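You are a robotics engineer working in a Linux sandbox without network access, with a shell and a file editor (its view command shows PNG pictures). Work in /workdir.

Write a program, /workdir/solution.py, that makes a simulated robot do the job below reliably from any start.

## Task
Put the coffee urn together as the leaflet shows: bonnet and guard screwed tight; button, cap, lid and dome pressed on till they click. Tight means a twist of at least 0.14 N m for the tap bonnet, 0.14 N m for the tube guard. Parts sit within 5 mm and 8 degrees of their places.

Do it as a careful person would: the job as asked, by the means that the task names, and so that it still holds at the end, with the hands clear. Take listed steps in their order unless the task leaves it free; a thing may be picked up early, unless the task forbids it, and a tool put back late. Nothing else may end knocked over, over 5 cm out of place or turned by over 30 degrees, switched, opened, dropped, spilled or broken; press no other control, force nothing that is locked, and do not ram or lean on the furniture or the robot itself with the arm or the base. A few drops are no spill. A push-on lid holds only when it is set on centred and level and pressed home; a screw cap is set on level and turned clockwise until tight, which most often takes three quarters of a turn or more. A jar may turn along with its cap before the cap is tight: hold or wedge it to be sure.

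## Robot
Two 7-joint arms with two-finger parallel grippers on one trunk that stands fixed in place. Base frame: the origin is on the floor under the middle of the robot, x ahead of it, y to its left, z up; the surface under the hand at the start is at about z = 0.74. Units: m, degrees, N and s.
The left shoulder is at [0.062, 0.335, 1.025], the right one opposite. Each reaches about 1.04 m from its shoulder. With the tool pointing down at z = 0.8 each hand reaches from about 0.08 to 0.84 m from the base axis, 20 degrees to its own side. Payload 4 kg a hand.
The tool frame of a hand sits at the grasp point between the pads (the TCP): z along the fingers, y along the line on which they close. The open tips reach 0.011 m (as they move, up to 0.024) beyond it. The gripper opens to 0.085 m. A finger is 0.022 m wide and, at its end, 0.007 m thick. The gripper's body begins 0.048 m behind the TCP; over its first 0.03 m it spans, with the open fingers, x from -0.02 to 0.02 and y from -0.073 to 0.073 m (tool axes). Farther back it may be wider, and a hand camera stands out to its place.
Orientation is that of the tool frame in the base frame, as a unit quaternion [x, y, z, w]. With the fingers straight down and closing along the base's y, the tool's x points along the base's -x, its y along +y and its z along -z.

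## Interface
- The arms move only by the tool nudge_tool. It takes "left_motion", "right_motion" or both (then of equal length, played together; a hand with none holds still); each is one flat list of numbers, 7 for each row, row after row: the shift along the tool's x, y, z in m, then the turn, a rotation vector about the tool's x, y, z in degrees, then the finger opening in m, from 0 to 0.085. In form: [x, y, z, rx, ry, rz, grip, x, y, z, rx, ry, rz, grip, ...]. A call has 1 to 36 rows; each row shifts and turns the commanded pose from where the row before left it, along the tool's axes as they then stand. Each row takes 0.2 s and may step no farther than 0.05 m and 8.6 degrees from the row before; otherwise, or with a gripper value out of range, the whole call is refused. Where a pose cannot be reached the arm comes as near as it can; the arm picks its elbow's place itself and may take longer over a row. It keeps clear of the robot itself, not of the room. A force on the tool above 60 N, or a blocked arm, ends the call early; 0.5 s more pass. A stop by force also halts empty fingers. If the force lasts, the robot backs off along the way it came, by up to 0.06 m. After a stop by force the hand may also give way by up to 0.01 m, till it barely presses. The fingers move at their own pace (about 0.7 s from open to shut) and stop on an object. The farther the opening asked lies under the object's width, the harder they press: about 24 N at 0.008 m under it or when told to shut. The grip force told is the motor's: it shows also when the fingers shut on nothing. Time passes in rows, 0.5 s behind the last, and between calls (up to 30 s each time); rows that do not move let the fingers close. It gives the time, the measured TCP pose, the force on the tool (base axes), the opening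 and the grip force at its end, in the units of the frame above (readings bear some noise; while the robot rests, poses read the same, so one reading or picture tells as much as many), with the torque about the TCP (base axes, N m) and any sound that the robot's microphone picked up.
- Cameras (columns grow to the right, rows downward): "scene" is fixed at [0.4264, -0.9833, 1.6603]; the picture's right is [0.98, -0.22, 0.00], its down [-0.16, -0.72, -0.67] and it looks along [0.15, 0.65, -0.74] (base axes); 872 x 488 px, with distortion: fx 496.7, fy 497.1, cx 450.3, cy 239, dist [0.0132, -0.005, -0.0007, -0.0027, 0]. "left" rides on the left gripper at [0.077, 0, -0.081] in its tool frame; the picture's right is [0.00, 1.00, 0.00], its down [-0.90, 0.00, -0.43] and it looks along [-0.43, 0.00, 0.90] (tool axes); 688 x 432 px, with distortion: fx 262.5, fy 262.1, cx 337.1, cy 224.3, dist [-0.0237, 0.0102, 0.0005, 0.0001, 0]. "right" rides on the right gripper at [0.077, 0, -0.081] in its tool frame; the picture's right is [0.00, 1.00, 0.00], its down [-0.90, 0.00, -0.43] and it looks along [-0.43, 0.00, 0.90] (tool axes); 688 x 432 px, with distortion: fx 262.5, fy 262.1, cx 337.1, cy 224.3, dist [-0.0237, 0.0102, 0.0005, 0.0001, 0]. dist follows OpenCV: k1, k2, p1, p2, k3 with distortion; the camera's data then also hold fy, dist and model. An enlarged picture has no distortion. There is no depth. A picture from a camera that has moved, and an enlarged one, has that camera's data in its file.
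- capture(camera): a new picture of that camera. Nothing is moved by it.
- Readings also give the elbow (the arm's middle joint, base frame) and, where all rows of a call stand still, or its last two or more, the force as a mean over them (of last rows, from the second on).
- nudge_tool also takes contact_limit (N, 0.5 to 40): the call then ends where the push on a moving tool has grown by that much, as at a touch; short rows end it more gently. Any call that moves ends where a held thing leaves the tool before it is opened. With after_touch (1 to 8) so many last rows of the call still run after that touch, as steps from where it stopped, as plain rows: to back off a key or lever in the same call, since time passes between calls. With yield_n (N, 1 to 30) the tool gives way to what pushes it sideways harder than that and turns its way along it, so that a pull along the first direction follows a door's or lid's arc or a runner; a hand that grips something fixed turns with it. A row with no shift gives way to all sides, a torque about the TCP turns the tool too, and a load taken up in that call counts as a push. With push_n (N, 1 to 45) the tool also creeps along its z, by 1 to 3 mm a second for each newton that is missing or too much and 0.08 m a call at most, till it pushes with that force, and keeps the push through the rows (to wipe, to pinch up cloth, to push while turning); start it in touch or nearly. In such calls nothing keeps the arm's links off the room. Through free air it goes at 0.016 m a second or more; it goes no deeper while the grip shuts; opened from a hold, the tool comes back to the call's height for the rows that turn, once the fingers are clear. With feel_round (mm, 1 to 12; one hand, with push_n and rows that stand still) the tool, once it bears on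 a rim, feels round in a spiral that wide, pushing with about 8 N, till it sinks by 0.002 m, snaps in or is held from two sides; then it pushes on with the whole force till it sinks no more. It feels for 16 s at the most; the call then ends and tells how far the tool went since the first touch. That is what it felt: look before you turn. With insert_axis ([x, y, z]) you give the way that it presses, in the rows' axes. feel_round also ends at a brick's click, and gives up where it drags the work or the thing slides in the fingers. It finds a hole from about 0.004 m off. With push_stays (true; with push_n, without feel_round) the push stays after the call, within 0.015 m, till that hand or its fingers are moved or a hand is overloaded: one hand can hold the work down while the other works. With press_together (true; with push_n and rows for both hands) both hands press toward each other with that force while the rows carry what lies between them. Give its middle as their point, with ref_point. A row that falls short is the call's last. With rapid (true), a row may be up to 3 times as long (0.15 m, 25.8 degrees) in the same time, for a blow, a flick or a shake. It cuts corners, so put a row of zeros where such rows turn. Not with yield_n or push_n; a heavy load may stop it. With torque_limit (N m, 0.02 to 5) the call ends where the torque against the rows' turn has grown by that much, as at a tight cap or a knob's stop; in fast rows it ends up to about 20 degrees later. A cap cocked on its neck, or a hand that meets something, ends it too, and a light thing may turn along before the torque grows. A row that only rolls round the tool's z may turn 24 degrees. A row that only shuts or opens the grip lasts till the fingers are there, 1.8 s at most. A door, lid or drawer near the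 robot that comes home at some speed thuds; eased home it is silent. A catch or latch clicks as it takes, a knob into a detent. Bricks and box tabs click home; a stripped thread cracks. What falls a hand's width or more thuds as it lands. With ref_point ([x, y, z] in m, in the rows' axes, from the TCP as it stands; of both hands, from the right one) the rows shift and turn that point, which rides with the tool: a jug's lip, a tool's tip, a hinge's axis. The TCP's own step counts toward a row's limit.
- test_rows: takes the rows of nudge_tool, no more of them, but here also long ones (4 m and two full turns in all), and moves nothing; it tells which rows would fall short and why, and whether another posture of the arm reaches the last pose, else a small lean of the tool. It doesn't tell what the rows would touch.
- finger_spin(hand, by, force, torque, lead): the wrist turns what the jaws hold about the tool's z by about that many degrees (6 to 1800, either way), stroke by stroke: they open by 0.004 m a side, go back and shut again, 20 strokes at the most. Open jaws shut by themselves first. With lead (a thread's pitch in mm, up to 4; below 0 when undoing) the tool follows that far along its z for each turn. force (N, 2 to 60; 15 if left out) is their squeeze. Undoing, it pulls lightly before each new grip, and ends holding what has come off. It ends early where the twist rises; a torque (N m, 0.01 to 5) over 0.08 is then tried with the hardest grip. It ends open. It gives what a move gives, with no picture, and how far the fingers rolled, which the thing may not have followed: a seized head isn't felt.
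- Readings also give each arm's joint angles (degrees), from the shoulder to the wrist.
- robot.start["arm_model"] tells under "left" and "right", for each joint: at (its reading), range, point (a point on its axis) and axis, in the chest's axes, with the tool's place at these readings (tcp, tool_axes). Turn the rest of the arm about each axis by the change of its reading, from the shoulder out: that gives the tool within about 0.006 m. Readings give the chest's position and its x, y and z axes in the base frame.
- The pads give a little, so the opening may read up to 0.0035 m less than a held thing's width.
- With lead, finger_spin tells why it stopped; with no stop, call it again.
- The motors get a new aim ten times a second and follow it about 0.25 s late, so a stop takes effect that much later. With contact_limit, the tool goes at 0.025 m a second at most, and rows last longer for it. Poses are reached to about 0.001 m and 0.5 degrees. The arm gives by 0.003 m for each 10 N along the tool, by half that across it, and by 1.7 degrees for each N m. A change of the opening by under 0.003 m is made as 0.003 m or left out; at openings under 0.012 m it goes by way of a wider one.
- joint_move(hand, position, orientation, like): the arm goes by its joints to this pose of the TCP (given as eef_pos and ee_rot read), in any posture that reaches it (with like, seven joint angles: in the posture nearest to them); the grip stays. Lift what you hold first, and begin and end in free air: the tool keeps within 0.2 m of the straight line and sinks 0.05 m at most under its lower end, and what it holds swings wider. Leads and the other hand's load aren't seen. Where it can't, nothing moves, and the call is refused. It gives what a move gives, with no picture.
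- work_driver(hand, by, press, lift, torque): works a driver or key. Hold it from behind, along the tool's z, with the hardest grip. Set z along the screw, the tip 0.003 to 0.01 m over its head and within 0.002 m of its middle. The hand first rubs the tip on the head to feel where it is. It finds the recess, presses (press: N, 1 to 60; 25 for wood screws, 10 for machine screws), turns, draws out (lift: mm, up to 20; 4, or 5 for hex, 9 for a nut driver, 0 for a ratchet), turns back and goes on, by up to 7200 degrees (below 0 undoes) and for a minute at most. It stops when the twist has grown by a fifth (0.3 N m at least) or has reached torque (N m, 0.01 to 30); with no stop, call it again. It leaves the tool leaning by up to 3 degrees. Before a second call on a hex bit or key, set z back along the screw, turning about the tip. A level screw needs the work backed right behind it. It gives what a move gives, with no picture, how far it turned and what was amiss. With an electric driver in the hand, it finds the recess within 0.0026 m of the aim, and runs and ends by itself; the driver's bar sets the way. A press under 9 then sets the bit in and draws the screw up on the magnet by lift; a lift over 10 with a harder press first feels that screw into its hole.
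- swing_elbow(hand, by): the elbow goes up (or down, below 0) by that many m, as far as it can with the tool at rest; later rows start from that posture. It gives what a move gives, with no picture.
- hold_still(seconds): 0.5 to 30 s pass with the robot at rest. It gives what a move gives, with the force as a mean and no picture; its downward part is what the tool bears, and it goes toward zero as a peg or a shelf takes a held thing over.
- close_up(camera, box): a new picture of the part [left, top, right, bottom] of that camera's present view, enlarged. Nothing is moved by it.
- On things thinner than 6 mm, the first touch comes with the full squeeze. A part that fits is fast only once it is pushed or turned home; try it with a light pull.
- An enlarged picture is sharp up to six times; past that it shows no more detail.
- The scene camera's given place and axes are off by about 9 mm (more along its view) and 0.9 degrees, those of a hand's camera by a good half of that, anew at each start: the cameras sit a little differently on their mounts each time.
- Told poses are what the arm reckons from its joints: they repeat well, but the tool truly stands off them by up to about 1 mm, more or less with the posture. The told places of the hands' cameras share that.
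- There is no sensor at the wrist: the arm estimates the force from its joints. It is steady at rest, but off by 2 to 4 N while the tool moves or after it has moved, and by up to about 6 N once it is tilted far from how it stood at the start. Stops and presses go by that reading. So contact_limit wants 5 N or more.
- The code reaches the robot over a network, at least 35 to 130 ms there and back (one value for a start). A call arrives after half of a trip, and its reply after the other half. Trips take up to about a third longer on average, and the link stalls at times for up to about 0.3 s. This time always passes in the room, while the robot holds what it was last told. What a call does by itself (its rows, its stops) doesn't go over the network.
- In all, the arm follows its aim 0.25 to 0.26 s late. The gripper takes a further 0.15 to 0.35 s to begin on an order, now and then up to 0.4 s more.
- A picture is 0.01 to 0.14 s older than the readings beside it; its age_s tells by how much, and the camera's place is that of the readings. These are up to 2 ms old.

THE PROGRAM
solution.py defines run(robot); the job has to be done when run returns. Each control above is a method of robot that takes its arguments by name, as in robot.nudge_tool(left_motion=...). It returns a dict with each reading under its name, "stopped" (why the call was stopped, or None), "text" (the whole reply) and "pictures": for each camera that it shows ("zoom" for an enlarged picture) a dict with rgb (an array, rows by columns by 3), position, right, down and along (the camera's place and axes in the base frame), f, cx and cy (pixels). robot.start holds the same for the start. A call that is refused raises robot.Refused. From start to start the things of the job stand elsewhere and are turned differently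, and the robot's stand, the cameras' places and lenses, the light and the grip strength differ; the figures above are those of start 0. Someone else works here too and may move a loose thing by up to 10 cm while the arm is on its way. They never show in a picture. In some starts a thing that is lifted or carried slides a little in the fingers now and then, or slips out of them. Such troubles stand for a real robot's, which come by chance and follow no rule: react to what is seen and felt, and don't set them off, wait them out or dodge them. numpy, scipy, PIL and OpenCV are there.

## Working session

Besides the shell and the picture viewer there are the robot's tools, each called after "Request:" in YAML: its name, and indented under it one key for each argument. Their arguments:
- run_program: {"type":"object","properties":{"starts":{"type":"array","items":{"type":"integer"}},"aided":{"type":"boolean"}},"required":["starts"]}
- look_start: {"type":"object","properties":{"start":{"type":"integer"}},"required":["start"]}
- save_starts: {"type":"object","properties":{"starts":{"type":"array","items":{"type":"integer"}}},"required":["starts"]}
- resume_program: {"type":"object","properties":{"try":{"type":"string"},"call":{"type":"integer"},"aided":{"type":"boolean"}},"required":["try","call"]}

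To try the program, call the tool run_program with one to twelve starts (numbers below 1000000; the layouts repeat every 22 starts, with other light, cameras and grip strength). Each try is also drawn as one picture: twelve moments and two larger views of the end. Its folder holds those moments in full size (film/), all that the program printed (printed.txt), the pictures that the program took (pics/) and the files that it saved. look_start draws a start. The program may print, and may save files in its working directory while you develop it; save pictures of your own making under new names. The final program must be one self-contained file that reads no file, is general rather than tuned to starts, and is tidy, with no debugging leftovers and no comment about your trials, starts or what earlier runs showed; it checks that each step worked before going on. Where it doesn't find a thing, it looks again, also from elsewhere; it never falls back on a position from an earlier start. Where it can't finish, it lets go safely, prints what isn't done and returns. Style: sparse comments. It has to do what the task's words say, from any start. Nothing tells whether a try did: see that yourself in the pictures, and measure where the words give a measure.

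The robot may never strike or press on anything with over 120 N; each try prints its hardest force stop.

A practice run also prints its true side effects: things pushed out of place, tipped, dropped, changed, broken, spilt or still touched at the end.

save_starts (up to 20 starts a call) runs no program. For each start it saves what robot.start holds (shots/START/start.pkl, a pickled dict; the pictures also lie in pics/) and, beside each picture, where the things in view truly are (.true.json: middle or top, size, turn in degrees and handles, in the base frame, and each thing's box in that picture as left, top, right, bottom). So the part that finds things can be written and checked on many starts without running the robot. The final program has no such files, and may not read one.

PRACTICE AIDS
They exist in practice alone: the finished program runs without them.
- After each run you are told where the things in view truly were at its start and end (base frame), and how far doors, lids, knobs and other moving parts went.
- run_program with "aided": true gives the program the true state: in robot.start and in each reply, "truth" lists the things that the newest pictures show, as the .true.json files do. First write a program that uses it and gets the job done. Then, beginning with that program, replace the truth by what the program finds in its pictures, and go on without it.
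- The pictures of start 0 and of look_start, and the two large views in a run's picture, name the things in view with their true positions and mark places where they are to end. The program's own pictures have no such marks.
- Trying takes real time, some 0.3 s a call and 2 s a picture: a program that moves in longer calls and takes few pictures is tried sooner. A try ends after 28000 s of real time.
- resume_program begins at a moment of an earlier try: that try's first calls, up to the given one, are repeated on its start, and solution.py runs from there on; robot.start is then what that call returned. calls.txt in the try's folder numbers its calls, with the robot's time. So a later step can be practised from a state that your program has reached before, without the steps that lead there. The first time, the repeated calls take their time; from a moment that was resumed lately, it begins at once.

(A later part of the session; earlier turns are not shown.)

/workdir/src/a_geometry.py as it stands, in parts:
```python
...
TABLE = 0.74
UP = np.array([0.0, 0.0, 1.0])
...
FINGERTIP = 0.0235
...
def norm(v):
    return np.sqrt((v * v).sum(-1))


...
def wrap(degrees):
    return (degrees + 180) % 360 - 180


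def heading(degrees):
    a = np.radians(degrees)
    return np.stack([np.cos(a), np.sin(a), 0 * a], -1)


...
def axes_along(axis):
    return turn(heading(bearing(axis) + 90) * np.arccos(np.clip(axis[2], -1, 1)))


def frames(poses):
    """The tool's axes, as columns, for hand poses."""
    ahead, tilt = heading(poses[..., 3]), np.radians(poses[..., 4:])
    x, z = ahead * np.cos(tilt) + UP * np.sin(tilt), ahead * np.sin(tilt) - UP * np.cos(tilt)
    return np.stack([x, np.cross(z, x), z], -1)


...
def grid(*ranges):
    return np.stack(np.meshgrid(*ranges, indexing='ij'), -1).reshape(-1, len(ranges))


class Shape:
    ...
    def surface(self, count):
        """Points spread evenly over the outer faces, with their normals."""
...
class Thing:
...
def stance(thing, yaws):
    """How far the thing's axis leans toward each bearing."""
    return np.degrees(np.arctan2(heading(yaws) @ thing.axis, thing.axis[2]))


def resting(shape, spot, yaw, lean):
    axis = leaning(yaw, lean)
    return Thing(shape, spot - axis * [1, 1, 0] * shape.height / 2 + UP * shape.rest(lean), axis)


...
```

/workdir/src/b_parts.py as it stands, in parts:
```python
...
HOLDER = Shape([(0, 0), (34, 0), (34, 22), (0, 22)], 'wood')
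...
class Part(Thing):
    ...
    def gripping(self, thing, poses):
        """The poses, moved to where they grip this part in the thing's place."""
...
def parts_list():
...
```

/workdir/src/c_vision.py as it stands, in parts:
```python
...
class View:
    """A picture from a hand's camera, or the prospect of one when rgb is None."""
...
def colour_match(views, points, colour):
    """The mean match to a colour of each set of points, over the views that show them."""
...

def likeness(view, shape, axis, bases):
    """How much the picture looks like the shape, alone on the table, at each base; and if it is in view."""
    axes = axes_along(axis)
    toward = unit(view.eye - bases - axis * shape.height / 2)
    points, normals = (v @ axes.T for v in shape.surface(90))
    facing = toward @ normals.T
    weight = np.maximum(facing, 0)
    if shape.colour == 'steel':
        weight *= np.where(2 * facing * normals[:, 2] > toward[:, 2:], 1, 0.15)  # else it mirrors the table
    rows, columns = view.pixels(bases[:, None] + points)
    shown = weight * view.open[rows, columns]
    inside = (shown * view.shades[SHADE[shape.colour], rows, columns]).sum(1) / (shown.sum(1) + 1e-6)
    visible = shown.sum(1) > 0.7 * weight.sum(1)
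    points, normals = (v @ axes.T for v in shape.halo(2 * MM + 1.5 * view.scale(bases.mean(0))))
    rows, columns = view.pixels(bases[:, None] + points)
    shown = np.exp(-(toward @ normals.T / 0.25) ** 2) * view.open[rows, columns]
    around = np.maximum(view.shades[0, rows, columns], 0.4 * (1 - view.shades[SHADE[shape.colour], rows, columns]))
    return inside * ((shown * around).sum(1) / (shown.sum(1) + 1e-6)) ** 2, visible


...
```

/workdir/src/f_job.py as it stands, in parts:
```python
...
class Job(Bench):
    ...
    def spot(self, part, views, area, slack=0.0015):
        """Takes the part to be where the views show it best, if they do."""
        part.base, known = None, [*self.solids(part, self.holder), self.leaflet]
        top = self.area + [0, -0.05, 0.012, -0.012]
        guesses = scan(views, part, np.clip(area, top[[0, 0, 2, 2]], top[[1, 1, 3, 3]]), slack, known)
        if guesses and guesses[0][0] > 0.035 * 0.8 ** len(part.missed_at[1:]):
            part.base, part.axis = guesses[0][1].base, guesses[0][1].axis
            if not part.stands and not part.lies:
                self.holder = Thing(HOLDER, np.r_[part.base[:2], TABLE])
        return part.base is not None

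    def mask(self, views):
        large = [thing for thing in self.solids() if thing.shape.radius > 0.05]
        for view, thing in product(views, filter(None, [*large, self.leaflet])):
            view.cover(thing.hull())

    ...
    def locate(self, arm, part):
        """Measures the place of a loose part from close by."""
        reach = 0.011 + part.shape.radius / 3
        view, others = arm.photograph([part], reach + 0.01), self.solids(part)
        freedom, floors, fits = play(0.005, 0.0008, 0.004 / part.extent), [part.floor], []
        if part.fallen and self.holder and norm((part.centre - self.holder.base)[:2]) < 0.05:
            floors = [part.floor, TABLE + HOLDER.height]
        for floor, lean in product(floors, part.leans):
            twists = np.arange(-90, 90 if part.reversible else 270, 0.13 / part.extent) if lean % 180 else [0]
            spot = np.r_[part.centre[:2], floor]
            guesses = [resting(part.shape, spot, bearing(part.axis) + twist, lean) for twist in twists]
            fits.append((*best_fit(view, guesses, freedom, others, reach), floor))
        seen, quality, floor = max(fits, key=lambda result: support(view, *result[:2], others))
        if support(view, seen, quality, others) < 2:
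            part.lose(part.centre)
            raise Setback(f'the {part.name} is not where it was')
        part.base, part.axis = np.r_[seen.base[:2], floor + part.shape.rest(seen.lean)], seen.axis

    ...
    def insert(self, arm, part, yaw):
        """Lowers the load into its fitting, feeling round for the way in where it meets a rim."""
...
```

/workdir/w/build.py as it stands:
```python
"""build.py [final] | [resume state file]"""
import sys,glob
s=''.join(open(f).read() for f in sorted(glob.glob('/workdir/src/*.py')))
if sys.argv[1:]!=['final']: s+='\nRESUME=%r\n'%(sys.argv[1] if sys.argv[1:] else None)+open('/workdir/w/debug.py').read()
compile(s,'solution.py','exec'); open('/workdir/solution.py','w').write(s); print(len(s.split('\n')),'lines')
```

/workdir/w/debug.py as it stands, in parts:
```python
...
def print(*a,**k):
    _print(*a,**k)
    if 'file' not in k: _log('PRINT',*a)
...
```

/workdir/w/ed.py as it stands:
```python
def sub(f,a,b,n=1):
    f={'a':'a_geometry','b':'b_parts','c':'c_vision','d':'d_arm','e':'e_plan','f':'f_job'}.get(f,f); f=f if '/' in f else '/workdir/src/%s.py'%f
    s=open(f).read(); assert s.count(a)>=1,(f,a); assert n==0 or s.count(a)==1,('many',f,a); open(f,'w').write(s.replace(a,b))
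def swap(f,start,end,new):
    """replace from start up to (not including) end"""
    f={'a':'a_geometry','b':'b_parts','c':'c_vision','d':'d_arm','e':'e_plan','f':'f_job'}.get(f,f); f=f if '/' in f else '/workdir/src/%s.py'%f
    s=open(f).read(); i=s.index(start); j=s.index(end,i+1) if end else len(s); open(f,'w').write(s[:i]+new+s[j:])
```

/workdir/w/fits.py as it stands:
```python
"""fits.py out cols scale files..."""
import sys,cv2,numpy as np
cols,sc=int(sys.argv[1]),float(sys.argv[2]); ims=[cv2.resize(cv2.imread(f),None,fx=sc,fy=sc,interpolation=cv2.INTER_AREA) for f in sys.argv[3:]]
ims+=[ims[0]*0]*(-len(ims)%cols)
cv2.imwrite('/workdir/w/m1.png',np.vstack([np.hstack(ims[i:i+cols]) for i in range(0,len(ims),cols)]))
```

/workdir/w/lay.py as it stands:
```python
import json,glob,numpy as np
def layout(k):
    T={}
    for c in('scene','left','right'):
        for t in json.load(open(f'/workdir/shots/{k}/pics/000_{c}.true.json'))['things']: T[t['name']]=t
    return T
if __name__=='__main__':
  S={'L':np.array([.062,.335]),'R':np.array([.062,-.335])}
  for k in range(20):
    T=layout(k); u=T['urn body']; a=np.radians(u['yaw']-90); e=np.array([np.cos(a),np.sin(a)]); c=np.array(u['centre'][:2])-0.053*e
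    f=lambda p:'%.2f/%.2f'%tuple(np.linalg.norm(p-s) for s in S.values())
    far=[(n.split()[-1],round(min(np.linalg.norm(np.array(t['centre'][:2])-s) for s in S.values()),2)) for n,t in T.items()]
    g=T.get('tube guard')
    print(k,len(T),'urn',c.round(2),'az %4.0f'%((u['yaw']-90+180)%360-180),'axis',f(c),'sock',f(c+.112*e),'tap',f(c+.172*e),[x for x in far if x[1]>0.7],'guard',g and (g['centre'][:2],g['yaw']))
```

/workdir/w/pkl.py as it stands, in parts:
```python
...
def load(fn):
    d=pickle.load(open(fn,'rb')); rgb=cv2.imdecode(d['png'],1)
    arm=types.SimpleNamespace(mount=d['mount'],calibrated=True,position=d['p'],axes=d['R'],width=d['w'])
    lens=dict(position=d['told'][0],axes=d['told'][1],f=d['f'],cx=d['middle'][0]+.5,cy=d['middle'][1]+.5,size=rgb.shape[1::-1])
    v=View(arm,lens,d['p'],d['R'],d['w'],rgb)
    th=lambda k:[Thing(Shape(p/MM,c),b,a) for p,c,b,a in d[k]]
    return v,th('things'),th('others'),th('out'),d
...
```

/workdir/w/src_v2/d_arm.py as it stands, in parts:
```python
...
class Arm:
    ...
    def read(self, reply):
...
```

```bash
cd /workdir; grep -E '< plan|w1[0-9]\.[0-9]  ' runs/041_start102/log.txt | head -12 | cut -c1-150; cat > w/t_pad.py <<'E'
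import sys; sys.path.insert(0,'/workdir/w')
from fake import *
for p in parts_list():
    for lean in p.leans:
        r=resting(p.shape,np.array([0.5,0,TABLE]),0,lean); p.base,p.axis=r.base,r.axis
        pts=p.base+p.shape.surface(30000)[0]@axes_along(p.axis).T
        for yaw in (0,180):
            s='%-10s lean %5.1f yaw %3d '%(p.name,lean,yaw)
            for tilt in range(-50,61,10):
                pose=p.gripping(p,np.array([0,0,0,yaw,tilt],float)); q=(pts-pose[:3])@frames(pose)
                inside=np.minimum(0.011-np.abs(q[:,0]),FINGERTIP-q[:,2]); ok=(inside>0)&(q[:,2]>-0.015)
                if not ok.any(): s+='    -    '; continue
                w=np.abs(q[ok,1]).max(); m=inside[ok&(np.abs(q[:,1])>w-0.00015)].max()
                pitch=wrap(tilt+np.round(stance(p,np.array([yaw])),-1))[0]
                s+=' %4.1f/%-3.0f%s'%(2000*w,m*1000,'*' if abs(pitch)>90 else ' ')
            print(s)
            if lean%180==0: break
E
python3 w/t_pad.py
```

```text
2 t0 < plan right [-19.5   0. ] None [5.7 0. ] cpu0.2
215 t1109     . r  1  [ 696.1 -293.9   27.1] [-73.2 -40.9] F [ 2.2  0.2 -1.1] Tz0.20 T7-0.05 w18.0   
223 t1124 < plan right [68.8  0. ] [452.9 -77.1   8.9] [45.  0.] cpu1.3
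228 t1132 < plan right [-72.3   0. ] [467.1 -62.9   8.9] [45.  0.] cpu1.3
236 t1147     . r  1  [ 522.4 -467.3   27.6] [-72.2  -0.3] F [0.3 0.7 0.1] Tz0.08 T7+0.08 w18.0   
249 t1166 < plan left [45. 50.] [420.  50.   0.] [ 21.5 -40. ] cpu1.3
261 t1188     . l  1  [444.4 -85.   26.5] [44.9 50.2] F [ 0.1  3.  -0.6] Tz-0.22 T7-0.05 w18.0   
273 t1204 < plan right [77.1  0. ] None [-9.3  0. ] cpu0.2
282 t1220     . r  1  [420.3  51.2  32.4] [77.1  0.1] F [0.3 0.1 0.7] Tz0.07 T7+0.07 w17.2   
298 t1247 < plan right [21.7 20. ] None [-39.3  20. ] cpu0.1
305 t1258     . r  1  [793.7 -43.4  48.2] [21.5 19.9] F [1.5 0.3 0.1] Tz0.01 T7+0.01 w15.6   
326 t1291 < plan left [-10.4  20. ] [460. -90.   0.] [-106.9   20. ] cpu0.4
plunger    lean   0.0 yaw   0   7.0/11    7.0/11    7.0/11    7.0/11    7.0/11    7.0/11    7.0/11    7.0/11    7.0/11    7.0/11    7.0/11    7.0/11  
plunger    lean  90.0 yaw   0   7.0/4     7.0/4     7.0/4     7.0/4     7.0/5     7.0/6     7.0/5  *  7.0/4  *  7.0/4  *  7.0/4  *  7.0/2  *  7.0/2  *
plunger    lean  90.0 yaw 180   7.0/2  *  7.0/4  *  7.0/4  *  7.0/4  *  7.0/5  *  7.0/6     7.0/5     7.0/4     7.0/4     7.0/4     7.0/4     7.0/4   
bonnet     lean   0.0 yaw   0  32.6/7    32.6/7    32.6/8    32.6/8    32.6/9    32.6/10   32.6/9    32.6/8    32.6/8    32.6/7    32.6/7    32.6/7   
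bonnet     lean  90.0 yaw   0  32.6/8    32.6/8    32.6/8    32.6/9    32.6/10   32.6/11   32.6/10 * 32.6/9  * 32.6/8  * 32.6/8  * 32.6/8  * 32.6/8  *
bonnet     lean  90.0 yaw 180  32.6/8  * 32.6/8  * 32.6/8  * 32.6/9  * 32.6/10 * 32.6/11   32.6/10   32.6/9    32.6/8    32.6/8    32.6/8    32.6/8   
bonnet     lean  98.0 yaw   0  32.6/8    32.6/9    32.6/9    32.6/10   32.6/11   32.6/10 * 32.6/8  * 32.6/8  * 32.6/8  * 32.6/8  * 32.6/8  * 32.6/9  *
bonnet     lean  98.0 yaw 180  32.6/8  * 32.6/8  * 32.6/8  * 32.6/8  * 32.6/8  * 32.6/10 * 32.6/11   32.6/10   32.6/9    32.6/9    32.6/8    32.6/8   
bonnet     lean 180.0 yaw   0  32.6/7  * 32.6/7  * 32.6/8  * 32.6/8  * 32.6/9  * 32.6/10 * 32.6/9  * 32.6/8  * 32.6/8  * 32.6/7  * 32.6/7  * 32.6/7  *
button     lean   0.0 yaw   0  24.0/7    24.0/8    24.0/8    24.0/8    24.0/9    24.0/11   24.0/9    24.0/8    24.0/8    24.0/8    24.0/7    24.0/7   
button     lean  85.0 yaw   0  24.0/6    24.0/6    24.0/6    24.0/7    24.0/9    24.0/11   24.0/10   24.0/4  * 24.0/2  * 23.8/1  * 23.3/0  * 23.2/0  *
button     lean  85.0 yaw 180  23.3/0  * 23.8/1  * 24.0/2  * 24.0/4  * 24.0/10   24.0/11   24.0/9    24.0/7    24.0/6    24.0/6    24.0/6    24.0/7   
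button     lean 180.0 yaw   0  23.8/1  * 24.0/2  * 24.0/1  * 24.0/1  * 24.0/1  * 24.0/2  * 24.0/1  * 24.0/1  * 24.0/1  * 24.0/1  * 23.8/1  * 23.1/0  *
sight tube lean   0.0 yaw   0  10.0/11   10.0/11   10.0/11   10.0/11   10.0/11   10.0/11   10.0/11   10.0/11   10.0/11   10.0/11   10.0/11   10.0/11  
sight tube lean  90.0 yaw   0  10.0/1    10.0/2    10.0/2    10.0/2    10.0/2    10.0/3    10.0/2  * 10.0/2  * 10.0/2  * 10.0/2  * 10.0/1  * 10.0/1  *
sight tube lean  90.0 yaw 180  10.0/1  * 10.0/2  * 10.0/2  * 10.0/2  * 10.0/2  * 10.0/3    10.0/2    10.0/2    10.0/2    10.0/2    10.0/1    10.0/1   
guard      lean   0.0 yaw   0  22.0/11   22.0/11   22.0/11   22.0/11   22.0/11   22.0/11   22.0/11   22.0/11   22.0/11   22.0/11   22.0/11   22.0/11  
guard      lean  91.6 yaw   0  22.0/7    22.0/7    22.0/7    22.0/8    22.0/8    22.0/9    26.4/11 * 26.4/10 * 26.4/9  * 26.4/9  * 26.4/9  * 26.4/9  *
guard      lean  91.6 yaw 180  26.4/9  * 26.4/9  * 26.4/9  * 26.4/10 * 26.4/11 * 22.0/9    22.0/8    22.0/8    22.0/7    22.0/7    22.0/7    22.0/7   
guard      lean 180.0 yaw   0  26.4/11 * 26.4/11 * 26.4/11 * 26.4/11 * 26.4/11 * 26.4/11 * 26.4/11 * 26.4/11 * 26.4/11 * 26.4/11 * 26.4/11 * 26.4/11 *
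cap        lean   0.0 yaw   0  29.2/6    29.2/6    29.2/7    29.2/7    29.2/8    29.2/9    29.2/8    29.2/7    29.2/7    29.2/6    29.2/6    29.2/5   
cap        lean  90.0 yaw   0  29.2/5    29.2/5    29.2/6    29.2/7    29.2/8    29.2/9    29.2/10 * 29.2/9  * 29.2/8  * 29.1/7  * 29.1/7  * 29.1/7  *
cap        lean  90.0 yaw 180  29.1/7  * 29.1/7  * 29.2/8  * 29.2/9  * 29.2/10 * 29.2/9    29.2/8    29.2/7    29.2/6    29.2/5    29.2/5    29.2/5   
cap        lean 180.0 yaw   0  29.1/8  * 29.2/8  * 29.2/9  * 29.2/9  * 29.2/10 * 29.2/11 * 29.2/10 * 29.2/9  * 29.2/9  * 29.2/8  * 29.1/8  * 29.1/8  *
stem       lean   0.0 yaw   0   8.0/11    8.0/11    8.0/11    8.0/11    8.0/11    8.0/11    8.0/11    8.0/11    8.0/11    8.0/11    8.0/11    8.0/10  
stem       lean  97.6 yaw   0   8.0/4     8.0/5     8.0/5     8.0/5     8.0/6     8.0/8  *  8.0/5  *  8.0/5  *  8.0/5  *  8.0/3  *  8.0/3  *  8.0/4  *
stem       lean  97.6 yaw 180   8.0/3  *  8.0/3  *  8.0/5  *  8.0/5  *  8.0/5  *  8.0/8  *  8.0/6     8.0/5     8.0/5     8.0/5     8.0/4     8.0/4   
sleeve     lean   0.0 yaw   0  17.7/7    17.7/8    17.7/8    17.7/9    17.7/10   17.7/11   17.7/10   17.7/9    17.7/8    17.7/8    17.7/7    17.7/7   
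sleeve     lean  90.0 yaw   0  17.7/5    17.7/5    17.7/5    17.7/5    17.7/6    17.7/7    17.7/6  * 17.7/5  * 17.7/5  * 17.7/5  * 17.7/5  * 17.7/5  *
sleeve     lean  90.0 yaw 180  17.7/5  * 17.7/5  * 17.7/5  * 17.7/5  * 17.7/6  * 17.7/7    17.7/6    17.7/5    17.7/5    17.7/5    17.7/5    17.7/5   
basket     lean   0.0 yaw   0  116.0/11   116.0/11   116.0/11   116.0/11   116.0/11   116.0/11   116.0/11   116.0/11   116.0/11   116.0/11   116.0/11   116.0/11  
spreader   lean   0.0 yaw   0  20.0/8    20.0/8    20.0/9    20.0/9    20.0/10   20.0/11   20.0/10   20.0/9    20.0/9    20.0/8    20.0/8    20.0/8   
lid        lean   0.0 yaw   0  30.0/7    30.0/8    30.0/8    30.0/9    30.0/10   30.0/11   30.0/10   30.0/9    30.0/8    30.0/8    30.0/8    30.0/8   
dome       lean   0.0 yaw   0  28.0/6    28.0/6    28.0/7    28.0/7    28.0/8    28.0/9    28.0/8    28.0/7    28.0/7    28.0/6    28.0/6    28.0/5   
dome       lean  90.0 yaw   0  28.0/4    28.0/5    28.0/6    28.0/7    28.0/8    28.0/9    28.0/6  * 28.0/5  * 28.0/5  * 28.0/3  * 28.0/3  * 28.0/3  *
dome       lean  90.0 yaw 180  28.0/3  * 28.0/3  * 28.0/5  * 28.0/5  * 28.0/6  * 28.0/9    28.0/8    28.0/7    28.0/6    28.0/5    28.0/4    28.0/4   
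dome       lean  53.0 yaw   0  28.0/9    28.0/7    28.0/7    28.0/7    28.0/6    28.0/5    28.0/5    28.0/6    28.0/7    28.0/8    28.0/6  * 28.0/6  *
dome       lean  53.0 yaw 180  28.0/6  * 28.0/8    28.0/7    28.0/6    28.0/5    28.0/5    28.0/6    28.0/7    28.0/7    28.0/7    28.0/9    28.0/8   
dome       lean 157.0 yaw   0  28.0/4  * 28.0/3  * 28.0/4  * 28.0/5  * 28.0/5  * 28.0/5  * 28.0/5  * 28.0/6  * 28.0/6  * 28.0/5  * 28.0/5  * 28.0/5  *
dome       lean 157.0 yaw 180  28.0/5  * 28.0/5  * 28.0/6  * 28.0/6  * 28.0/5  * 28.0/5  * 28.0/5  * 28.0/5  * 28.0/4  * 28.0/3  * 28.0/4  * 28.0/11 *
dome       lean 180.0 yaw   0  28.0/4  * 28.0/5  * 28.0/5  * 28.0/5  * 28.0/5  * 28.0/7  * 28.0/5  * 28.0/5  * 28.0/5  * 28.0/5  * 28.0/4  * 28.0/3  *
```

```bash
cd /workdir; python3 w/build.py /workdir/runs/039_start96/state_376.pkl
```

```text
1884 lines
```

Request:
resume_program:
  try: "039_start96"
  call: 388
  aided: true

```text
start 96: the program ran to its end; ended at 1197 s after 350 calls; force stops 0; side effects: none; picture: runs/042_start96/film.png
truly, at the start (base frame, m): urn body middle [0.623, -0.081, 0.842], turned -98.0 degrees; tap plunger middle [0.494, 0.108, 0.765], turned 49.0 degrees; sight tube middle [0.607, -0.352, 0.787], turned -92.0 degrees; pump stem middle [0.782, -0.393, 0.804], turned 174.0 degrees; spacer sleeve middle [0.588, -0.449, 0.75], turned -82.0 degrees; coffee basket middle [0.715, 0.138, 0.76], turned 104.0 degrees; spreader plate middle [0.801, 0.346, 0.749], turned -133.0 degrees; tap bonnet middle [0.547, -0.303, 0.747], turned -88.0 degrees; tap button middle [0.695, -0.49, 0.749], turned 148.0 degrees; tube guard middle [0.712, -0.313, 0.752], turned 27.0 degrees; guard cap middle [0.435, -0.12,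 0.747], turned -23.0 degrees; urn lid middle [0.474, 0.322, 0.76], turned 130.0 degrees; lid dome middle [0.426, 0.064, 0.754], turned -39.0 degrees; tube holder middle [0.607, -0.352, 0.751], turned -92.0 degrees
truly, at the end (base frame, m): urn body middle [0.622, -0.082, 0.842], turned -98.0 degrees; sight tube middle [0.564, -0.073, 0.878], turned -103.0 degrees; pump stem middle [0.512, -0.543, 0.804], turned 84.0 degrees; spacer sleeve middle [0.588, -0.449, 0.75], turned -82.0 degrees; coffee basket middle [0.715, 0.138, 0.76], turned 104.0 degrees; spreader plate middle [0.801, 0.346, 0.749], turned -133.0 degrees; tap bonnet middle [0.505, -0.065, 0.843], turned -68.0 degrees; tap button middle [0.505, -0.065, 0.867], turned -175.0 degrees; tube guard middle [0.6, -0.34, 0.773], turned -77.0 degrees; guard cap middle [0.435, -0.12, 0.747], turned -23.0 degrees; urn lid middle [0.474, 0.322, 0.76], turned 130.0 degrees; lid dome middle [0.426, 0.064, 0.754], turned -39.0 degrees; tube holder middle [0.606, -0.352, 0.751], turned -92.0 degrees
Trying again: the guard is not where it was.
Trying again: the guard is not where it was.
Trying again: the guard is not where it was.
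Trying again: the guard is not where it was.
Trying again: no hand can get at the guard.
Trying again: the guard is not where it was.
Trying again: the guard is not where it was.
Trying again: the guard is not where it was.
Trying again: the guard is not where it was.
Trying again: the guard cannot be moved as planned.
Trying again: the guard is not where it was.
Trying again: no hand can get at the guard.
Stopping: the guard could not be fitted.
Not done: guard, cap, stem, sleeve, basket, spreader, lid, dome.
calls 350, robot time 1197, cpu 107, mem 351 MB
```

```bash
cd /workdir; grep -v '    \.' runs/042_start96/log.txt | cut -c1-160 | head -60; python3 w/fits.py 3 0.6 $(ls runs/042_start96/fits/*.jpg | head -12)
```

```text
2 t0 > install guard
2 t0 > pick guard
2 t0 > plan guard
2 t0 < plan right [30.  0.] [ 466.  -360.    13.7] [0. 0.] cpu1.1
4 t626 > locate right guard
5 t626   fit fits/001_guard_locate q0.03 shift [ 4.7 13.6 -0.4] turn 0.0
5 t626   fit fits/002_guard_locate q0.06 shift [-17.1  -1.4   0.4] turn 20.3
5 t626   fit fits/003_guard_locate q0.09 shift [-4.7  6.3  0.1] turn 0.0
5 t626 PRINT Trying again: the guard is not where it was.
5 t626 > search guard
17 t644 < search err [ -3.1  -2.8 -20.6] tilt 91.6/90 cpu1.8
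17 t644 > pick guard
17 t644 > plan guard
17 t644 < plan right [15.  0.] [ 466.  -360.    13.7] [0. 0.] cpu1.0
19 t650 > locate right guard
20 t650   fit fits/004_guard_locate q0.18 shift [ 5.2  2.7 -0.2] turn 0.0
20 t650   fit fits/005_guard_locate q0.34 shift [-7.7 -0.7  0.3] turn 0.9
20 t650   fit fits/006_guard_locate q0.23 shift [  6.7 -13.1  -0.2] turn 0.0
20 t650 < locate err [-10.8  -3.5 -20.6] tilt 91.6/90 cpu1.7
20 t650 > plan guard
20 t650 < plan right [-165.2  -40. ] [ 510. -520.    0.] [67.6 50. ] cpu1.0
25 t662 > locate right guard
26 t662   fit fits/007_guard_locate q0.12 shift [-9.5  0.8 -0.4] turn 0.0
26 t662   fit fits/008_guard_locate q0.18 shift [2.9 6.9 0.2] turn 0.5
26 t662   fit fits/009_guard_locate q0.21 shift [20.7  6.9  1.3] turn 0.0
26 t662 PRINT Trying again: the guard is not where it was.
26 t662 > search guard
59 t708 < search err [198.4 -71.5 -20.6] tilt 91.6/90 cpu9.7
59 t708 > pick guard
59 t708 > plan guard
59 t708 > make_room guard
64 t731 > locate right guard
65 t731   fit fits/010_guard_locate q0.05 shift [-3.6 -6.3 -0. ] turn 0.0
65 t731   fit fits/011_guard_locate q0.35 shift [20.5 -2.4  0.2] turn 23.4
65 t731   fit fits/012_guard_locate q0.08 shift [-8.4  1.2 -0.1] turn 0.0
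65 t731 PRINT Trying again: the guard is not where it was.
65 t731 > search guard
75 t744 < search err [197.8 -35.1 -20.6] tilt 91.6/90 cpu1.2
75 t744 > pick guard
75 t744 > plan guard
75 t744 > make_room guard
78 t752 > locate right guard
79 t752   fit fits/013_guard_locate q0.05 shift [ 4.8 12.7  0.1] turn 0.0
79 t752   fit fits/014_guard_locate q0.30 shift [23.7 -2.9  0.2] turn 25.0
79 t752   fit fits/015_guard_locate q0.07 shift [-0.7 -0.7 -0.1] turn 0.0
79 t752 PRINT Trying again: the guard is not where it was.
79 t752 > search guard
113 t797 < search err [-166.5  981.6   11. ] tilt 0.0/90 cpu8.8
113 t797 > pick guard
113 t797 > plan guard
113 t797 > make_room guard
113 t797 > rake guard
113 t797 PRINT Trying again: no hand can get at the guard.
113 t797 > search guard
120 t818 < search err [-217.6  949.1   11. ] tilt 0.0/90 cpu0.4
120 t818 > pick guard
120 t818 > plan guard
120 t818 < plan left [-64.5 -20. ] [510. 160.   0.] [-66.3 -20. ] cpu0.4
124 t827 > locate left guard
125 t827   fit fits/016_guard_locate q0.20 shift [ -3.4 -17.3  -0.2] turn 0.0
```

View /workdir/w/m1.png

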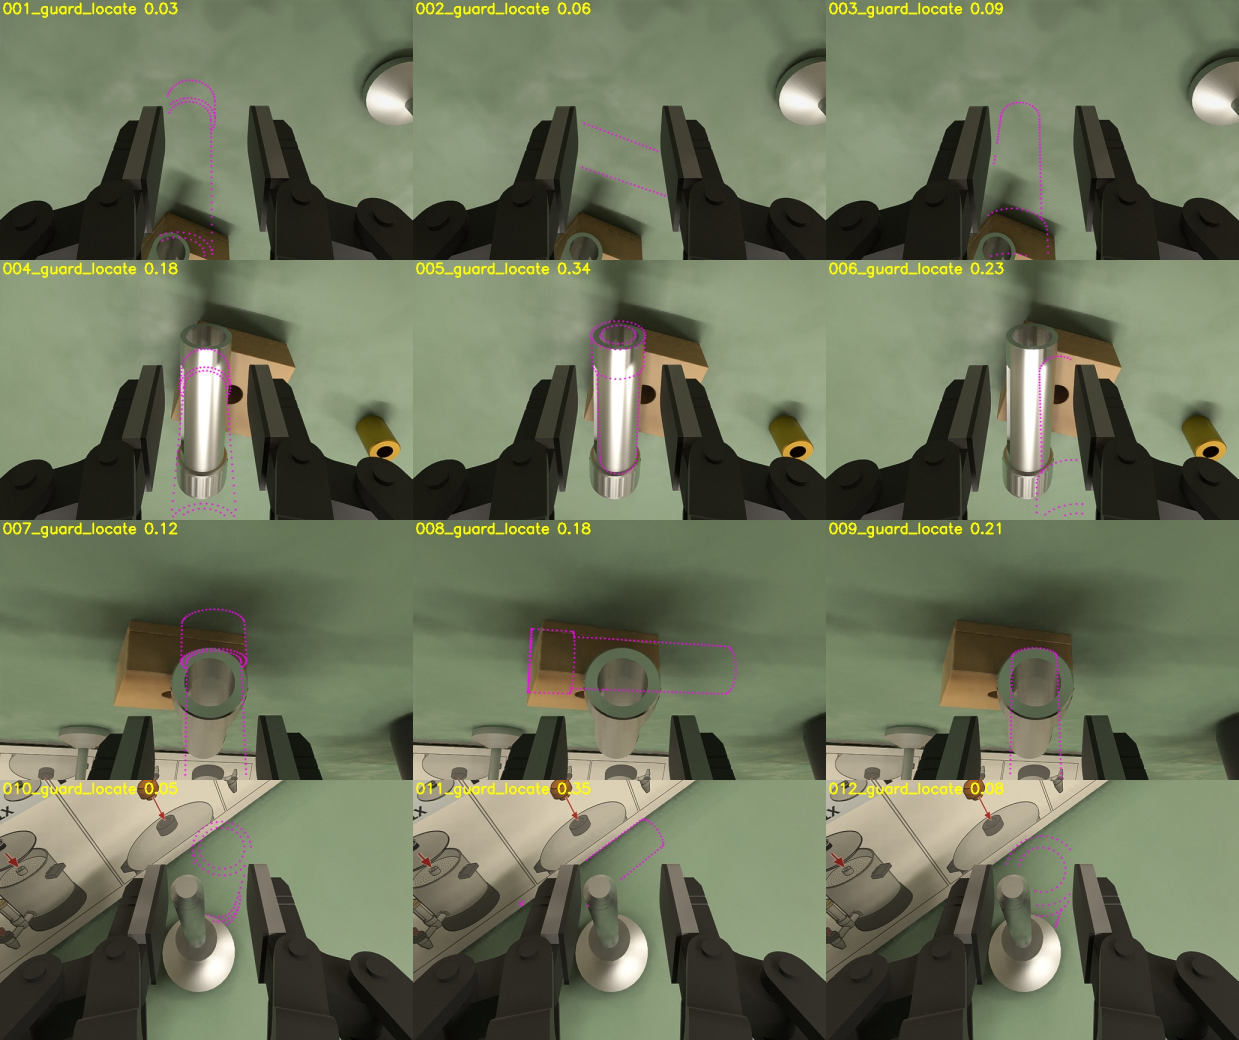

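```bash
cd /workdir; python3 - <<'E'
exec(open('/workdir/w/ed.py').read())
sub('f',"""        if part.fallen and self.holder and norm((part.centre - self.holder.base)[:2]) < 0.05:
            floors = [part.floor, TABLE + HOLDER.height]
""","""        if part.missed_at and self.holder and norm((part.centre - self.holder.base)[:2]) < 0.05:
            floors.append(TABLE + HOLDER.height)
""")
E
python3 w/build.py /workdir/runs/039_start96/state_376.pkl
```

```text
1884 lines
```

Request:
resume_program:
  try: "039_start96"
  call: 388
  aided: true

```text
start 96: the program ran to its end; ended at 1119 s after 296 calls; force stops 0; side effects: none; picture: runs/043_start96/film.png
truly, at the start (base frame, m): urn body middle [0.623, -0.081, 0.842], turned -98.0 degrees; tap plunger middle [0.494, 0.108, 0.765], turned 49.0 degrees; sight tube middle [0.607, -0.352, 0.787], turned -92.0 degrees; pump stem middle [0.782, -0.393, 0.804], turned 174.0 degrees; spacer sleeve middle [0.588, -0.449, 0.75], turned -82.0 degrees; coffee basket middle [0.715, 0.138, 0.76], turned 104.0 degrees; spreader plate middle [0.801, 0.346, 0.749], turned -133.0 degrees; tap bonnet middle [0.547, -0.303, 0.747], turned -88.0 degrees; tap button middle [0.695, -0.49, 0.749], turned 148.0 degrees; tube guard middle [0.712, -0.313, 0.752], turned 27.0 degrees; guard cap middle [0.435, -0.12, 0.747], turned -23.0 degrees; urn lid middle [0.474, 0.322, 0.76], turned 130.0 degrees; lid dome middle [0.426, 0.064, 0.754], turned -39.0 degrees; tube holder middle [0.607, -0.352, 0.751], turned -92.0 degrees
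truly, at the end (base frame, m): urn body middle [0.622, -0.082, 0.842], turned -98.0 degrees; sight tube middle [0.564, -0.073, 0.878], turned -103.0 degrees; pump stem middle [0.511, -0.539, 0.804], turned 82.0 degrees; spacer sleeve middle [0.588, -0.449, 0.75], turned -82.0 degrees; coffee basket middle [0.715, 0.138, 0.76], turned 104.0 degrees; spreader plate middle [0.801, 0.346, 0.749], turned -133.0 degrees; tap bonnet middle [0.505, -0.065, 0.843], turned -68.0 degrees; tap button middle [0.505, -0.065, 0.867], turned -175.0 degrees; tube guard middle [0.6, -0.34, 0.773], turned -77.0 degrees; guard cap middle [0.435, -0.12, 0.747], turned -23.0 degrees; urn lid middle [0.474, 0.322, 0.76], turned 130.0 degrees; lid dome middle [0.426, 0.064, 0.754], turned -39.0 degrees; tube holder middle [0.606, -0.352, 0.751], turned -92.0 degrees
Trying again: the guard is not where it was.
Trying again: the guard is not where it was.
Trying again: the guard is not where it was.
Trying again: the guard is not where it was.
Trying again: no hand can get at the guard.
Trying again: the guard is not where it was.
Trying again: the guard is not where it was.
Trying again: the guard is not where it was.
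Trying again: the guard is not where it was.
Trying again: the guard is not where it was.
Trying again: no hand can get at the guard.
Trying again: no hand can get at the guard.
Stopping: the guard could not be fitted.
Not done: guard, cap, stem, sleeve, basket, spreader, lid, dome.
calls 296, robot time 1119, cpu 93, mem 362 MB
```

```bash
cd /workdir; grep -v '    \.' runs/043_start96/log.txt | cut -c1-160 | head -42; python3 w/fits.py 3 0.6 $(ls runs/043_start96/fits/*.jpg | sed -n 4,15p)
```

```text
2 t0 > install guard
2 t0 > pick guard
2 t0 > plan guard
2 t0 < plan right [30.  0.] [ 466.  -360.    13.7] [0. 0.] cpu1.1
4 t625 > locate right guard
5 t625   fit fits/001_guard_locate q0.04 shift [-1.9  2.7  0. ] turn 0.0
5 t625   fit fits/002_guard_locate q0.06 shift [-15.9  -2.9   0.4] turn 19.2
5 t625   fit fits/003_guard_locate q0.08 shift [-4.1  6.5  0.1] turn 0.0
5 t625 PRINT Trying again: the guard is not where it was.
5 t625 > search guard
17 t643 < search err [ -3.1  -2.8 -20.6] tilt 91.6/90 cpu1.8
17 t643 > pick guard
17 t643 > plan guard
17 t643 < plan right [15.  0.] [ 466.  -360.    13.7] [0. 0.] cpu1.0
19 t649 > locate right guard
20 t649   fit fits/004_guard_locate q0.17 shift [ 5.1  2.9 -0.1] turn 0.0
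20 t649   fit fits/005_guard_locate q0.32 shift [-7.8 -0.5  0.2] turn 0.6
20 t649   fit fits/006_guard_locate q0.25 shift [-3.2 15.7 -0.1] turn 0.0
20 t649 PRINT Trying again: the guard is not where it was.
20 t649 > search guard
47 t686 < search err [195.9 -80.  -20.6] tilt 91.6/90 cpu8.4
47 t686 > pick guard
47 t686 > plan guard
47 t686 > make_room guard
53 t708 > locate right guard
54 t708   fit fits/007_guard_locate q0.04 shift [0.6 0.1 0. ] turn 0.0
54 t708   fit fits/008_guard_locate q0.12 shift [-10.9  -2.5  -0.1] turn 0.6
54 t708   fit fits/009_guard_locate q0.06 shift [ 0.1  9.6 -0. ] turn 0.0
54 t708 PRINT Trying again: the guard is not where it was.
54 t708 > search guard
64 t722 < search err [198.3 -34.5 -20.6] tilt 91.6/90 cpu1.1
64 t722 > pick guard
64 t722 > plan guard
64 t722 > make_room guard
66 t728 > locate right guard
67 t728   fit fits/010_guard_locate q0.05 shift [ 1. -1. -0.] turn 0.0
67 t728   fit fits/011_guard_locate q0.33 shift [23.5 -2.   0.2] turn 24.9
67 t728   fit fits/012_guard_locate q0.08 shift [-1.   0.1 -0. ] turn 0.0
67 t728 PRINT Trying again: the guard is not where it was.
67 t728 > search guard
97 t769 < search err [367.5 981.6  11. ] tilt 0.0/90 cpu8.6
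97 t769 > pick guard
```

View /workdir/w/m1.png

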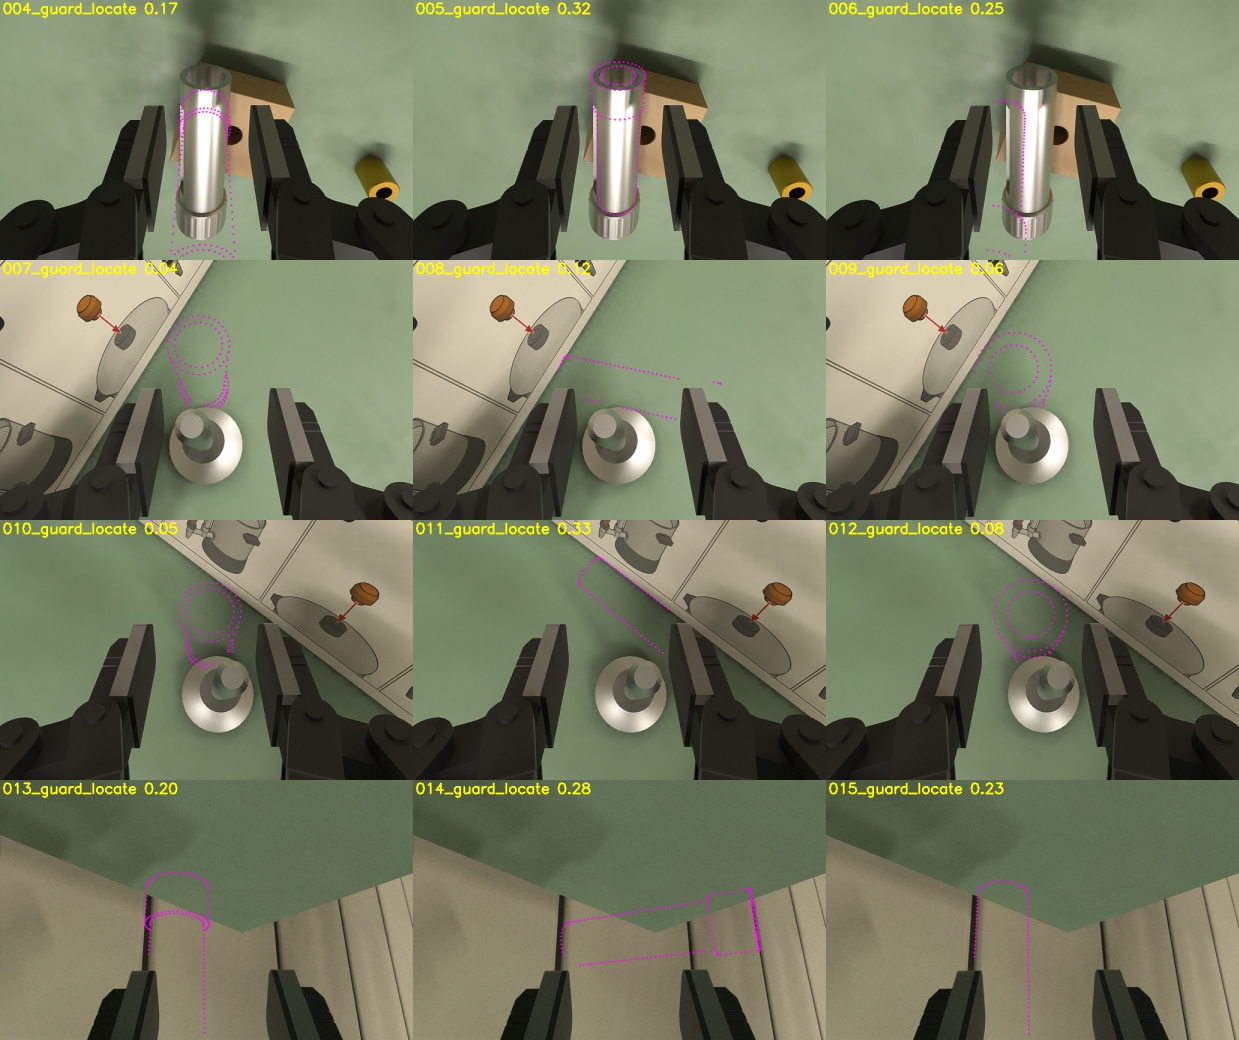

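```bash
cd /workdir; python3 -c "
import pickle
for n in (34,96,174,291,376): print(n,pickle.load(open('runs/039_start96/state_%d.pkl'%n,'rb'))['holder'])"; awk '$1>=291 && $1<=376' runs/039_start96/log.txt | grep -v '    \.' | cut -c1-150 | head -40; grep -n "holder" solution.py
```

```text
34 [ 0.60732 -0.35264  0.74   ]
96 [ 0.60732 -0.35264  0.74   ]
174 [ 0.60732 -0.35264  0.74   ]
291 [ 0.60732 -0.35264  0.74   ]
376 [ 0.58705897 -0.25868824  0.74      ]
291 t496   fit fits/051_button_inspect q0.91 shift [ 0.1 -0.1  0.3] turn 0.0
291 t496 < inspect err [-1.2  0.7  0.8] tilt 0.0/0 cpu0.1
291 t496 < install STATE 291 cpu24.1
291 t496 > install sight tube
291 t496 > pick sight tube
291 t496 > plan sight tube
291 t496 < plan right [-1.9  0. ] None [-2.5  0. ] cpu0.2
294 t501 > locate right sight tube
295 t501   fit fits/052_tube_locate q0.80 shift [-1.3  0.6  0.1] turn 0.0
295 t501   fit fits/053_tube_locate q0.40 shift [-0.7  1.9  0. ] turn 1.9
295 t501 < locate err [-0.6 -0.2  0.5] tilt 0.0/0 cpu0.6
301 t510 > insert right sight tube 
302 t512 FORCE drop sight tube [ 585.7 -259.5  168.9]
305 t515 PRINT Trying again: the sight tube slipped out of the fingers.
305 t515 > search sight tube
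315 t528 < search err [0.1 0.3 5.5] tilt 0.0/0 cpu1.3
315 t528 > pick sight tube
315 t528 > plan sight tube
315 t528 < plan right [8.3 0. ] None [-2.5  0. ] cpu0.2
317 t533 > locate right sight tube
318 t533   fit fits/054_tube_locate q0.58 shift [ 1.7  0.1 -0.6] turn 0.0
318 t533   fit fits/055_tube_locate q0.38 shift [-7.2 -6.5  0.2] turn 1.5
318 t533 < locate err [1.8 0.4 5.5] tilt 0.0/0 cpu0.7
323 t541 > insert right sight tube 
325 t544 > measure_load right
326 t544   fit fits/056_tube_measure_load q0.75 shift [ 0.3  0.4 -1.1] turn 0.9
326 t544   fit fits/057_tube_measure_load q0.79 shift [-1.3  0.5  0.5] turn 0.2
326 t544 < measure_load err [2.1 0.1 4.1] tilt 0.8/0 cpu0.9
326 t544 > sight right socket
327 t544   fit fits/058_tube_sight q0.75 shift [0.8 0.1 0.3] turn 0.0
327 t544 < sight urn err [-0.3 -2.3] -1.3 cpu0.2
366 t590 > measure_load right
367 t590   fit fits/059_tube_measure_load q0.73 shift [-0.1 -0.2 -0.6] turn 0.1
367 t590   fit fits/060_tube_measure_load q0.72 shift [ 0.5 -0.2 -0.4] turn 1.1
367 t590 < measure_load err [ 1.6 -0.2  3.3] tilt 1.1/2 cpu0.9
367 t590 > sight right socket
368 t590   fit fits/061_tube_sight q0.73 shift [0.2 0.  0.4] turn 0.0
368 t590 < sight urn err [-0.1 -2.4] -1.3 cpu0.1
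372 t597 > let_go right
374 t600 > inspect right sight tube 
689:            holder = cells[:, None] + heading(np.arange(0, 360, 90.0)) * 0.016 + UP * HOLDER.height
690:            centres, trust = centres + UP * 0.005, trust * (0.5 + 3 * colour_match(views, holder, 'wood'))
969:        self.foot = self.yaw = self.leaflet = self.holder = None
994:        things += [self.holder] * (self.holder is not None) + [part for part in self.parts if part.base is not None]
1331:        part.base, known = None, [*self.solids(part, self.holder), self.leaflet]
1337:                self.holder = Thing(HOLDER, np.r_[part.base[:2], TABLE])
1394:        if part.missed_at and self.holder and norm((part.centre - self.holder.base)[:2]) < 0.05:
1840:    d=dict(area=j.area,foot=j.foot,yaw=j.yaw,leaflet=(j.leaflet.foot,bearing(j.leaflet.axes[:,0])),holder=j.holder and j.holder.base,mounts=[a.mount for a in j.arms],parts=[(p.base,p.axis,p.fitted,p.fallen,p.missed_at) for p in j.parts])
1875:            d=_pk.load(open(RESUME,'rb')); j.area=d['area']; j.leaflet=Leaflet(*d['leaflet']); j.holder=None if d['holder'] is None else Thing(HOLDER,d['holder'])
```

```bash
cd /workdir; python3 - <<'E'
exec(open('/workdir/w/ed.py').read())
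sub('c','''            holder = cells[:, None] + heading(np.arange(0, 360, 90.0)) * 0.016 + UP * HOLDER.height
            centres, trust = centres + UP * 0.005, trust * (0.5 + 3 * colour_match(views, holder, 'wood'))
''','''            centres, trust = centres + UP * 0.005, trust * (0.5 + 3 * holder_match(views, cells[:, None]))
''')
sub('c','''def likeness(view, shape, axis, bases):
''','''def holder_match(views, spots):
    return colour_match(views, spots + heading(np.arange(0, 360, 90.0)) * 0.016 + UP * HOLDER.height, 'wood')


def likeness(view, shape, axis, bases):
''')
swap('f',"        if guesses and guesses[0][0] > 0.035","    def mask(",'''        if not guesses or guesses[0][0] < 0.035 * 0.8 ** len(part.missed_at[1:]):
            return False
        part.base, part.axis = guesses[0][1].base, guesses[0][1].axis
        if not part.stands and not part.lies:
            foot = np.r_[part.base[:2], TABLE]
            if self.holder is None or holder_match(views, foot) > 0.1:
                self.holder = Thing(HOLDER, foot)
            else:
                part.base = foot
        return True

''')
E
sed -n 1,25p w/t_scan.py
```

```text
"""t_scan.py run part n0 n1 : scan offline on the wide views of a search"""
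exec(open('/workdir/w/fake.py').read().split("if __name__")[0])
import types
def world_of(run,n0,n1):
    W,T0,T=pickle.load(open('/workdir/runs/%s/wide.pkl'%run,'rb')); V=[]
    for d in W:
        if n0<=d['n']<=n1:
            rgb=cv2.imdecode(d['png'],1); arm=types.SimpleNamespace(mount=d['mount'],calibrated=True)
            V.append(View(arm,dict(position=d['told'][0],axes=d['told'][1],f=d['f'],cx=d['middle'][0]+.5,cy=d['middle'][1]+.5,size=rgb.shape[1::-1]),d['p'],d['R'],d['w'],rgb))
    st=sorted(glob.glob('/workdir/runs/%s/state_*.pkl'%run),key=lambda f:int(f.split('_')[-1][:-4]))[0]; d=pickle.load(open(st,'rb'))
    j=Job(Fake(0)); j.area=d['area']; j.leaflet=Leaflet(*d['leaflet']); j.holder=Thing(HOLDER,d['holder'])
    for p,s in zip(j.parts,d['parts']): p.base,p.axis=s[:2]
    j.set_urn(d['foot'],d['yaw'])
    for p in j.parts:
        t=T[NAMES[p.name]]
        if norm(p.centre-t['centre'])>0.01: r=resting(p.shape,np.r_[t['centre'][:2],TABLE],0,t['tilt']); p.base,p.axis=r.base,r.axis
    return j,V,T
if __name__=='__main__':
    run,name,n0,n1=sys.argv[1:5]; j,V,T=world_of(run,int(n0),int(n1)); p={p.name:p for p in j.parts}[name]; true=p.copy(); p.base=None; p.fallen=True
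    j.mask(V); known=[*j.solids(p,j.holder),j.leaflet]
    print('true',true.centre,true.lean)
    for s,t in scan(V,p,j.area+[0,-.05,.012,-.012],0.0015,known)[:8]: print('%.3f'%s,t.centre,round(t.lean),round(1000*norm(t.centre-true.centre)))
    ims=[]
    for v in V:
        if v.open[v.pixels(true.centre)]:
```

```bash
cd /workdir; cat > w/t_hold.py <<'E'
exec(open('/workdir/w/fake.py').read().split("if __name__")[0])
import types
out=[]
for f in sorted(glob.glob('/workdir/runs/03[3-9]*/wide.pkl')):
    W,T0,T=pickle.load(open(f,'rb')); V=[]
    if not T0 or 'tube holder' not in T0: continue
    st=sorted(glob.glob(f.replace('wide','state_*')),key=lambda f:int(f.split('_')[-1][:-4]))
    if not st: continue
    m=pickle.load(open(st[0],'rb'))['mounts']
    for d in W:
        if d['ctx']=='survey':
            rgb=cv2.imdecode(d['png'],1); arm=types.SimpleNamespace(mount=m[d['side']=='right'],calibrated=True)
            V.append(View(arm,dict(position=d['told'][0],axes=d['told'][1],f=d['f'],cx=d['middle'][0]+.5,cy=d['middle'][1]+.5,size=rgb.shape[1::-1]),d['p'],d['R'],d['w'],rgb))
    if not V: continue
    h=np.r_[T0['tube holder']['centre'][:2],TABLE]
    out.append('%.2f/%.2f'%(holder_match(V,h),np.percentile([holder_match(V,np.array([x,y,TABLE])) for x,y in grid(np.arange(.45,.8,.03),np.arange(-.5,.3,.03))],95)))
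print(*sorted(out))
E
python3 w/t_hold.py; python3 - <<'E'
import pickle
d=pickle.load(open('/workdir/runs/039_start96/state_376.pkl','rb')); d['holder']=pickle.load(open('/workdir/runs/039_start96/state_34.pkl','rb'))['holder']; pickle.dump(d,open('/workdir/w/s96.pkl','wb'))
E
python3 w/build.py /workdir/w/s96.pkl
```

```text
0.42/0.01 0.53/0.01 0.53/0.01 0.55/0.01 0.55/0.01 0.59/0.02 0.61/0.01 0.61/0.01 0.63/0.02 0.64/0.01 0.64/0.03 0.65/0.00 0.66/0.03 0.67/0.02 0.67/0.03 0.68/0.02 0.69/0.01 0.69/0.01 0.69/0.01 0.69/0.01 0.69/0.02 0.70/0.02 0.71/0.02 0.72/0.02 0.72/0.03 0.73/0.02 0.73/0.02 0.74/0.01 0.74/0.02 0.76/0.01 0.76/0.01 0.76/0.02 0.76/0.03 0.76/0.03 0.77/0.02 0.78/0.01 0.79/0.02 0.80/0.02 0.80/0.05 0.81/0.01 0.82/0.05 0.84/0.05
1892 lines
```

Request:
resume_program:
  try: "039_start96"
  call: 388
  aided: true

```text
start 96: the program ran to its end; ended at 1128 s after 311 calls; force stops 0; side effects: none; picture: runs/044_start96/film.png
truly, at the start (base frame, m): urn body middle [0.623, -0.081, 0.842], turned -98.0 degrees; tap plunger middle [0.494, 0.108, 0.765], turned 49.0 degrees; sight tube middle [0.607, -0.352, 0.787], turned -92.0 degrees; pump stem middle [0.782, -0.393, 0.804], turned 174.0 degrees; spacer sleeve middle [0.588, -0.449, 0.75], turned -82.0 degrees; coffee basket middle [0.715, 0.138, 0.76], turned 104.0 degrees; spreader plate middle [0.801, 0.346, 0.749], turned -133.0 degrees; tap bonnet middle [0.547, -0.303, 0.747], turned -88.0 degrees; tap button middle [0.695, -0.49, 0.749], turned 148.0 degrees; tube guard middle [0.712, -0.313, 0.752], turned 27.0 degrees; guard cap middle [0.435, -0.12, 0.747], turned -23.0 degrees; urn lid middle [0.474, 0.322, 0.76], turned 130.0 degrees; lid dome middle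 [0.426, 0.064, 0.754], turned -39.0 degrees; tube holder middle [0.607, -0.352, 0.751], turned -92.0 degrees
truly, at the end (base frame, m): urn body middle [0.622, -0.082, 0.842], turned -98.0 degrees; sight tube middle [0.564, -0.073, 0.878], turned -103.0 degrees; pump stem middle [0.782, -0.393, 0.804], turned 174.0 degrees; spacer sleeve middle [0.53, -0.22, 0.75], turned -109.0 degrees; coffee basket middle [0.715, 0.138, 0.76], turned 104.0 degrees; spreader plate middle [0.801, 0.346, 0.749], turned -133.0 degrees; tap bonnet middle [0.505, -0.065, 0.843], turned -68.0 degrees; tap button middle [0.505, -0.065, 0.867], turned -175.0 degrees; tube guard middle [0.6, -0.34, 0.773], turned -77.0 degrees; guard cap middle [0.435, -0.12, 0.747], turned -23.0 degrees; urn lid middle [0.474, 0.322, 0.76], turned 130.0 degrees; lid dome middle [0.426, 0.064, 0.754], turned -39.0 degrees; tube holder middle [0.606, -0.352, 0.751], turned -92.0 degrees
Trying again: the guard is not where it was.
Trying again: the sleeve slipped out of the fingers.
Trying again: no hand can get at the guard.
Trying again: the guard is not where it was.
Trying again: the guard is not where it was.
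Trying again: no hand can get at the guard.
Trying again: the guard is not where it was.
Trying again: no hand can get at the guard.
Trying again: no hand can get at the guard.
Trying again: the guard is not where it was.
Trying again: the guard is not where it was.
Trying again: the guard is not where it was.
Stopping: the guard could not be fitted.
Not done: guard, cap, stem, sleeve, basket, spreader, lid, dome.
calls 311, robot time 1128, cpu 106, mem 352 MB
```

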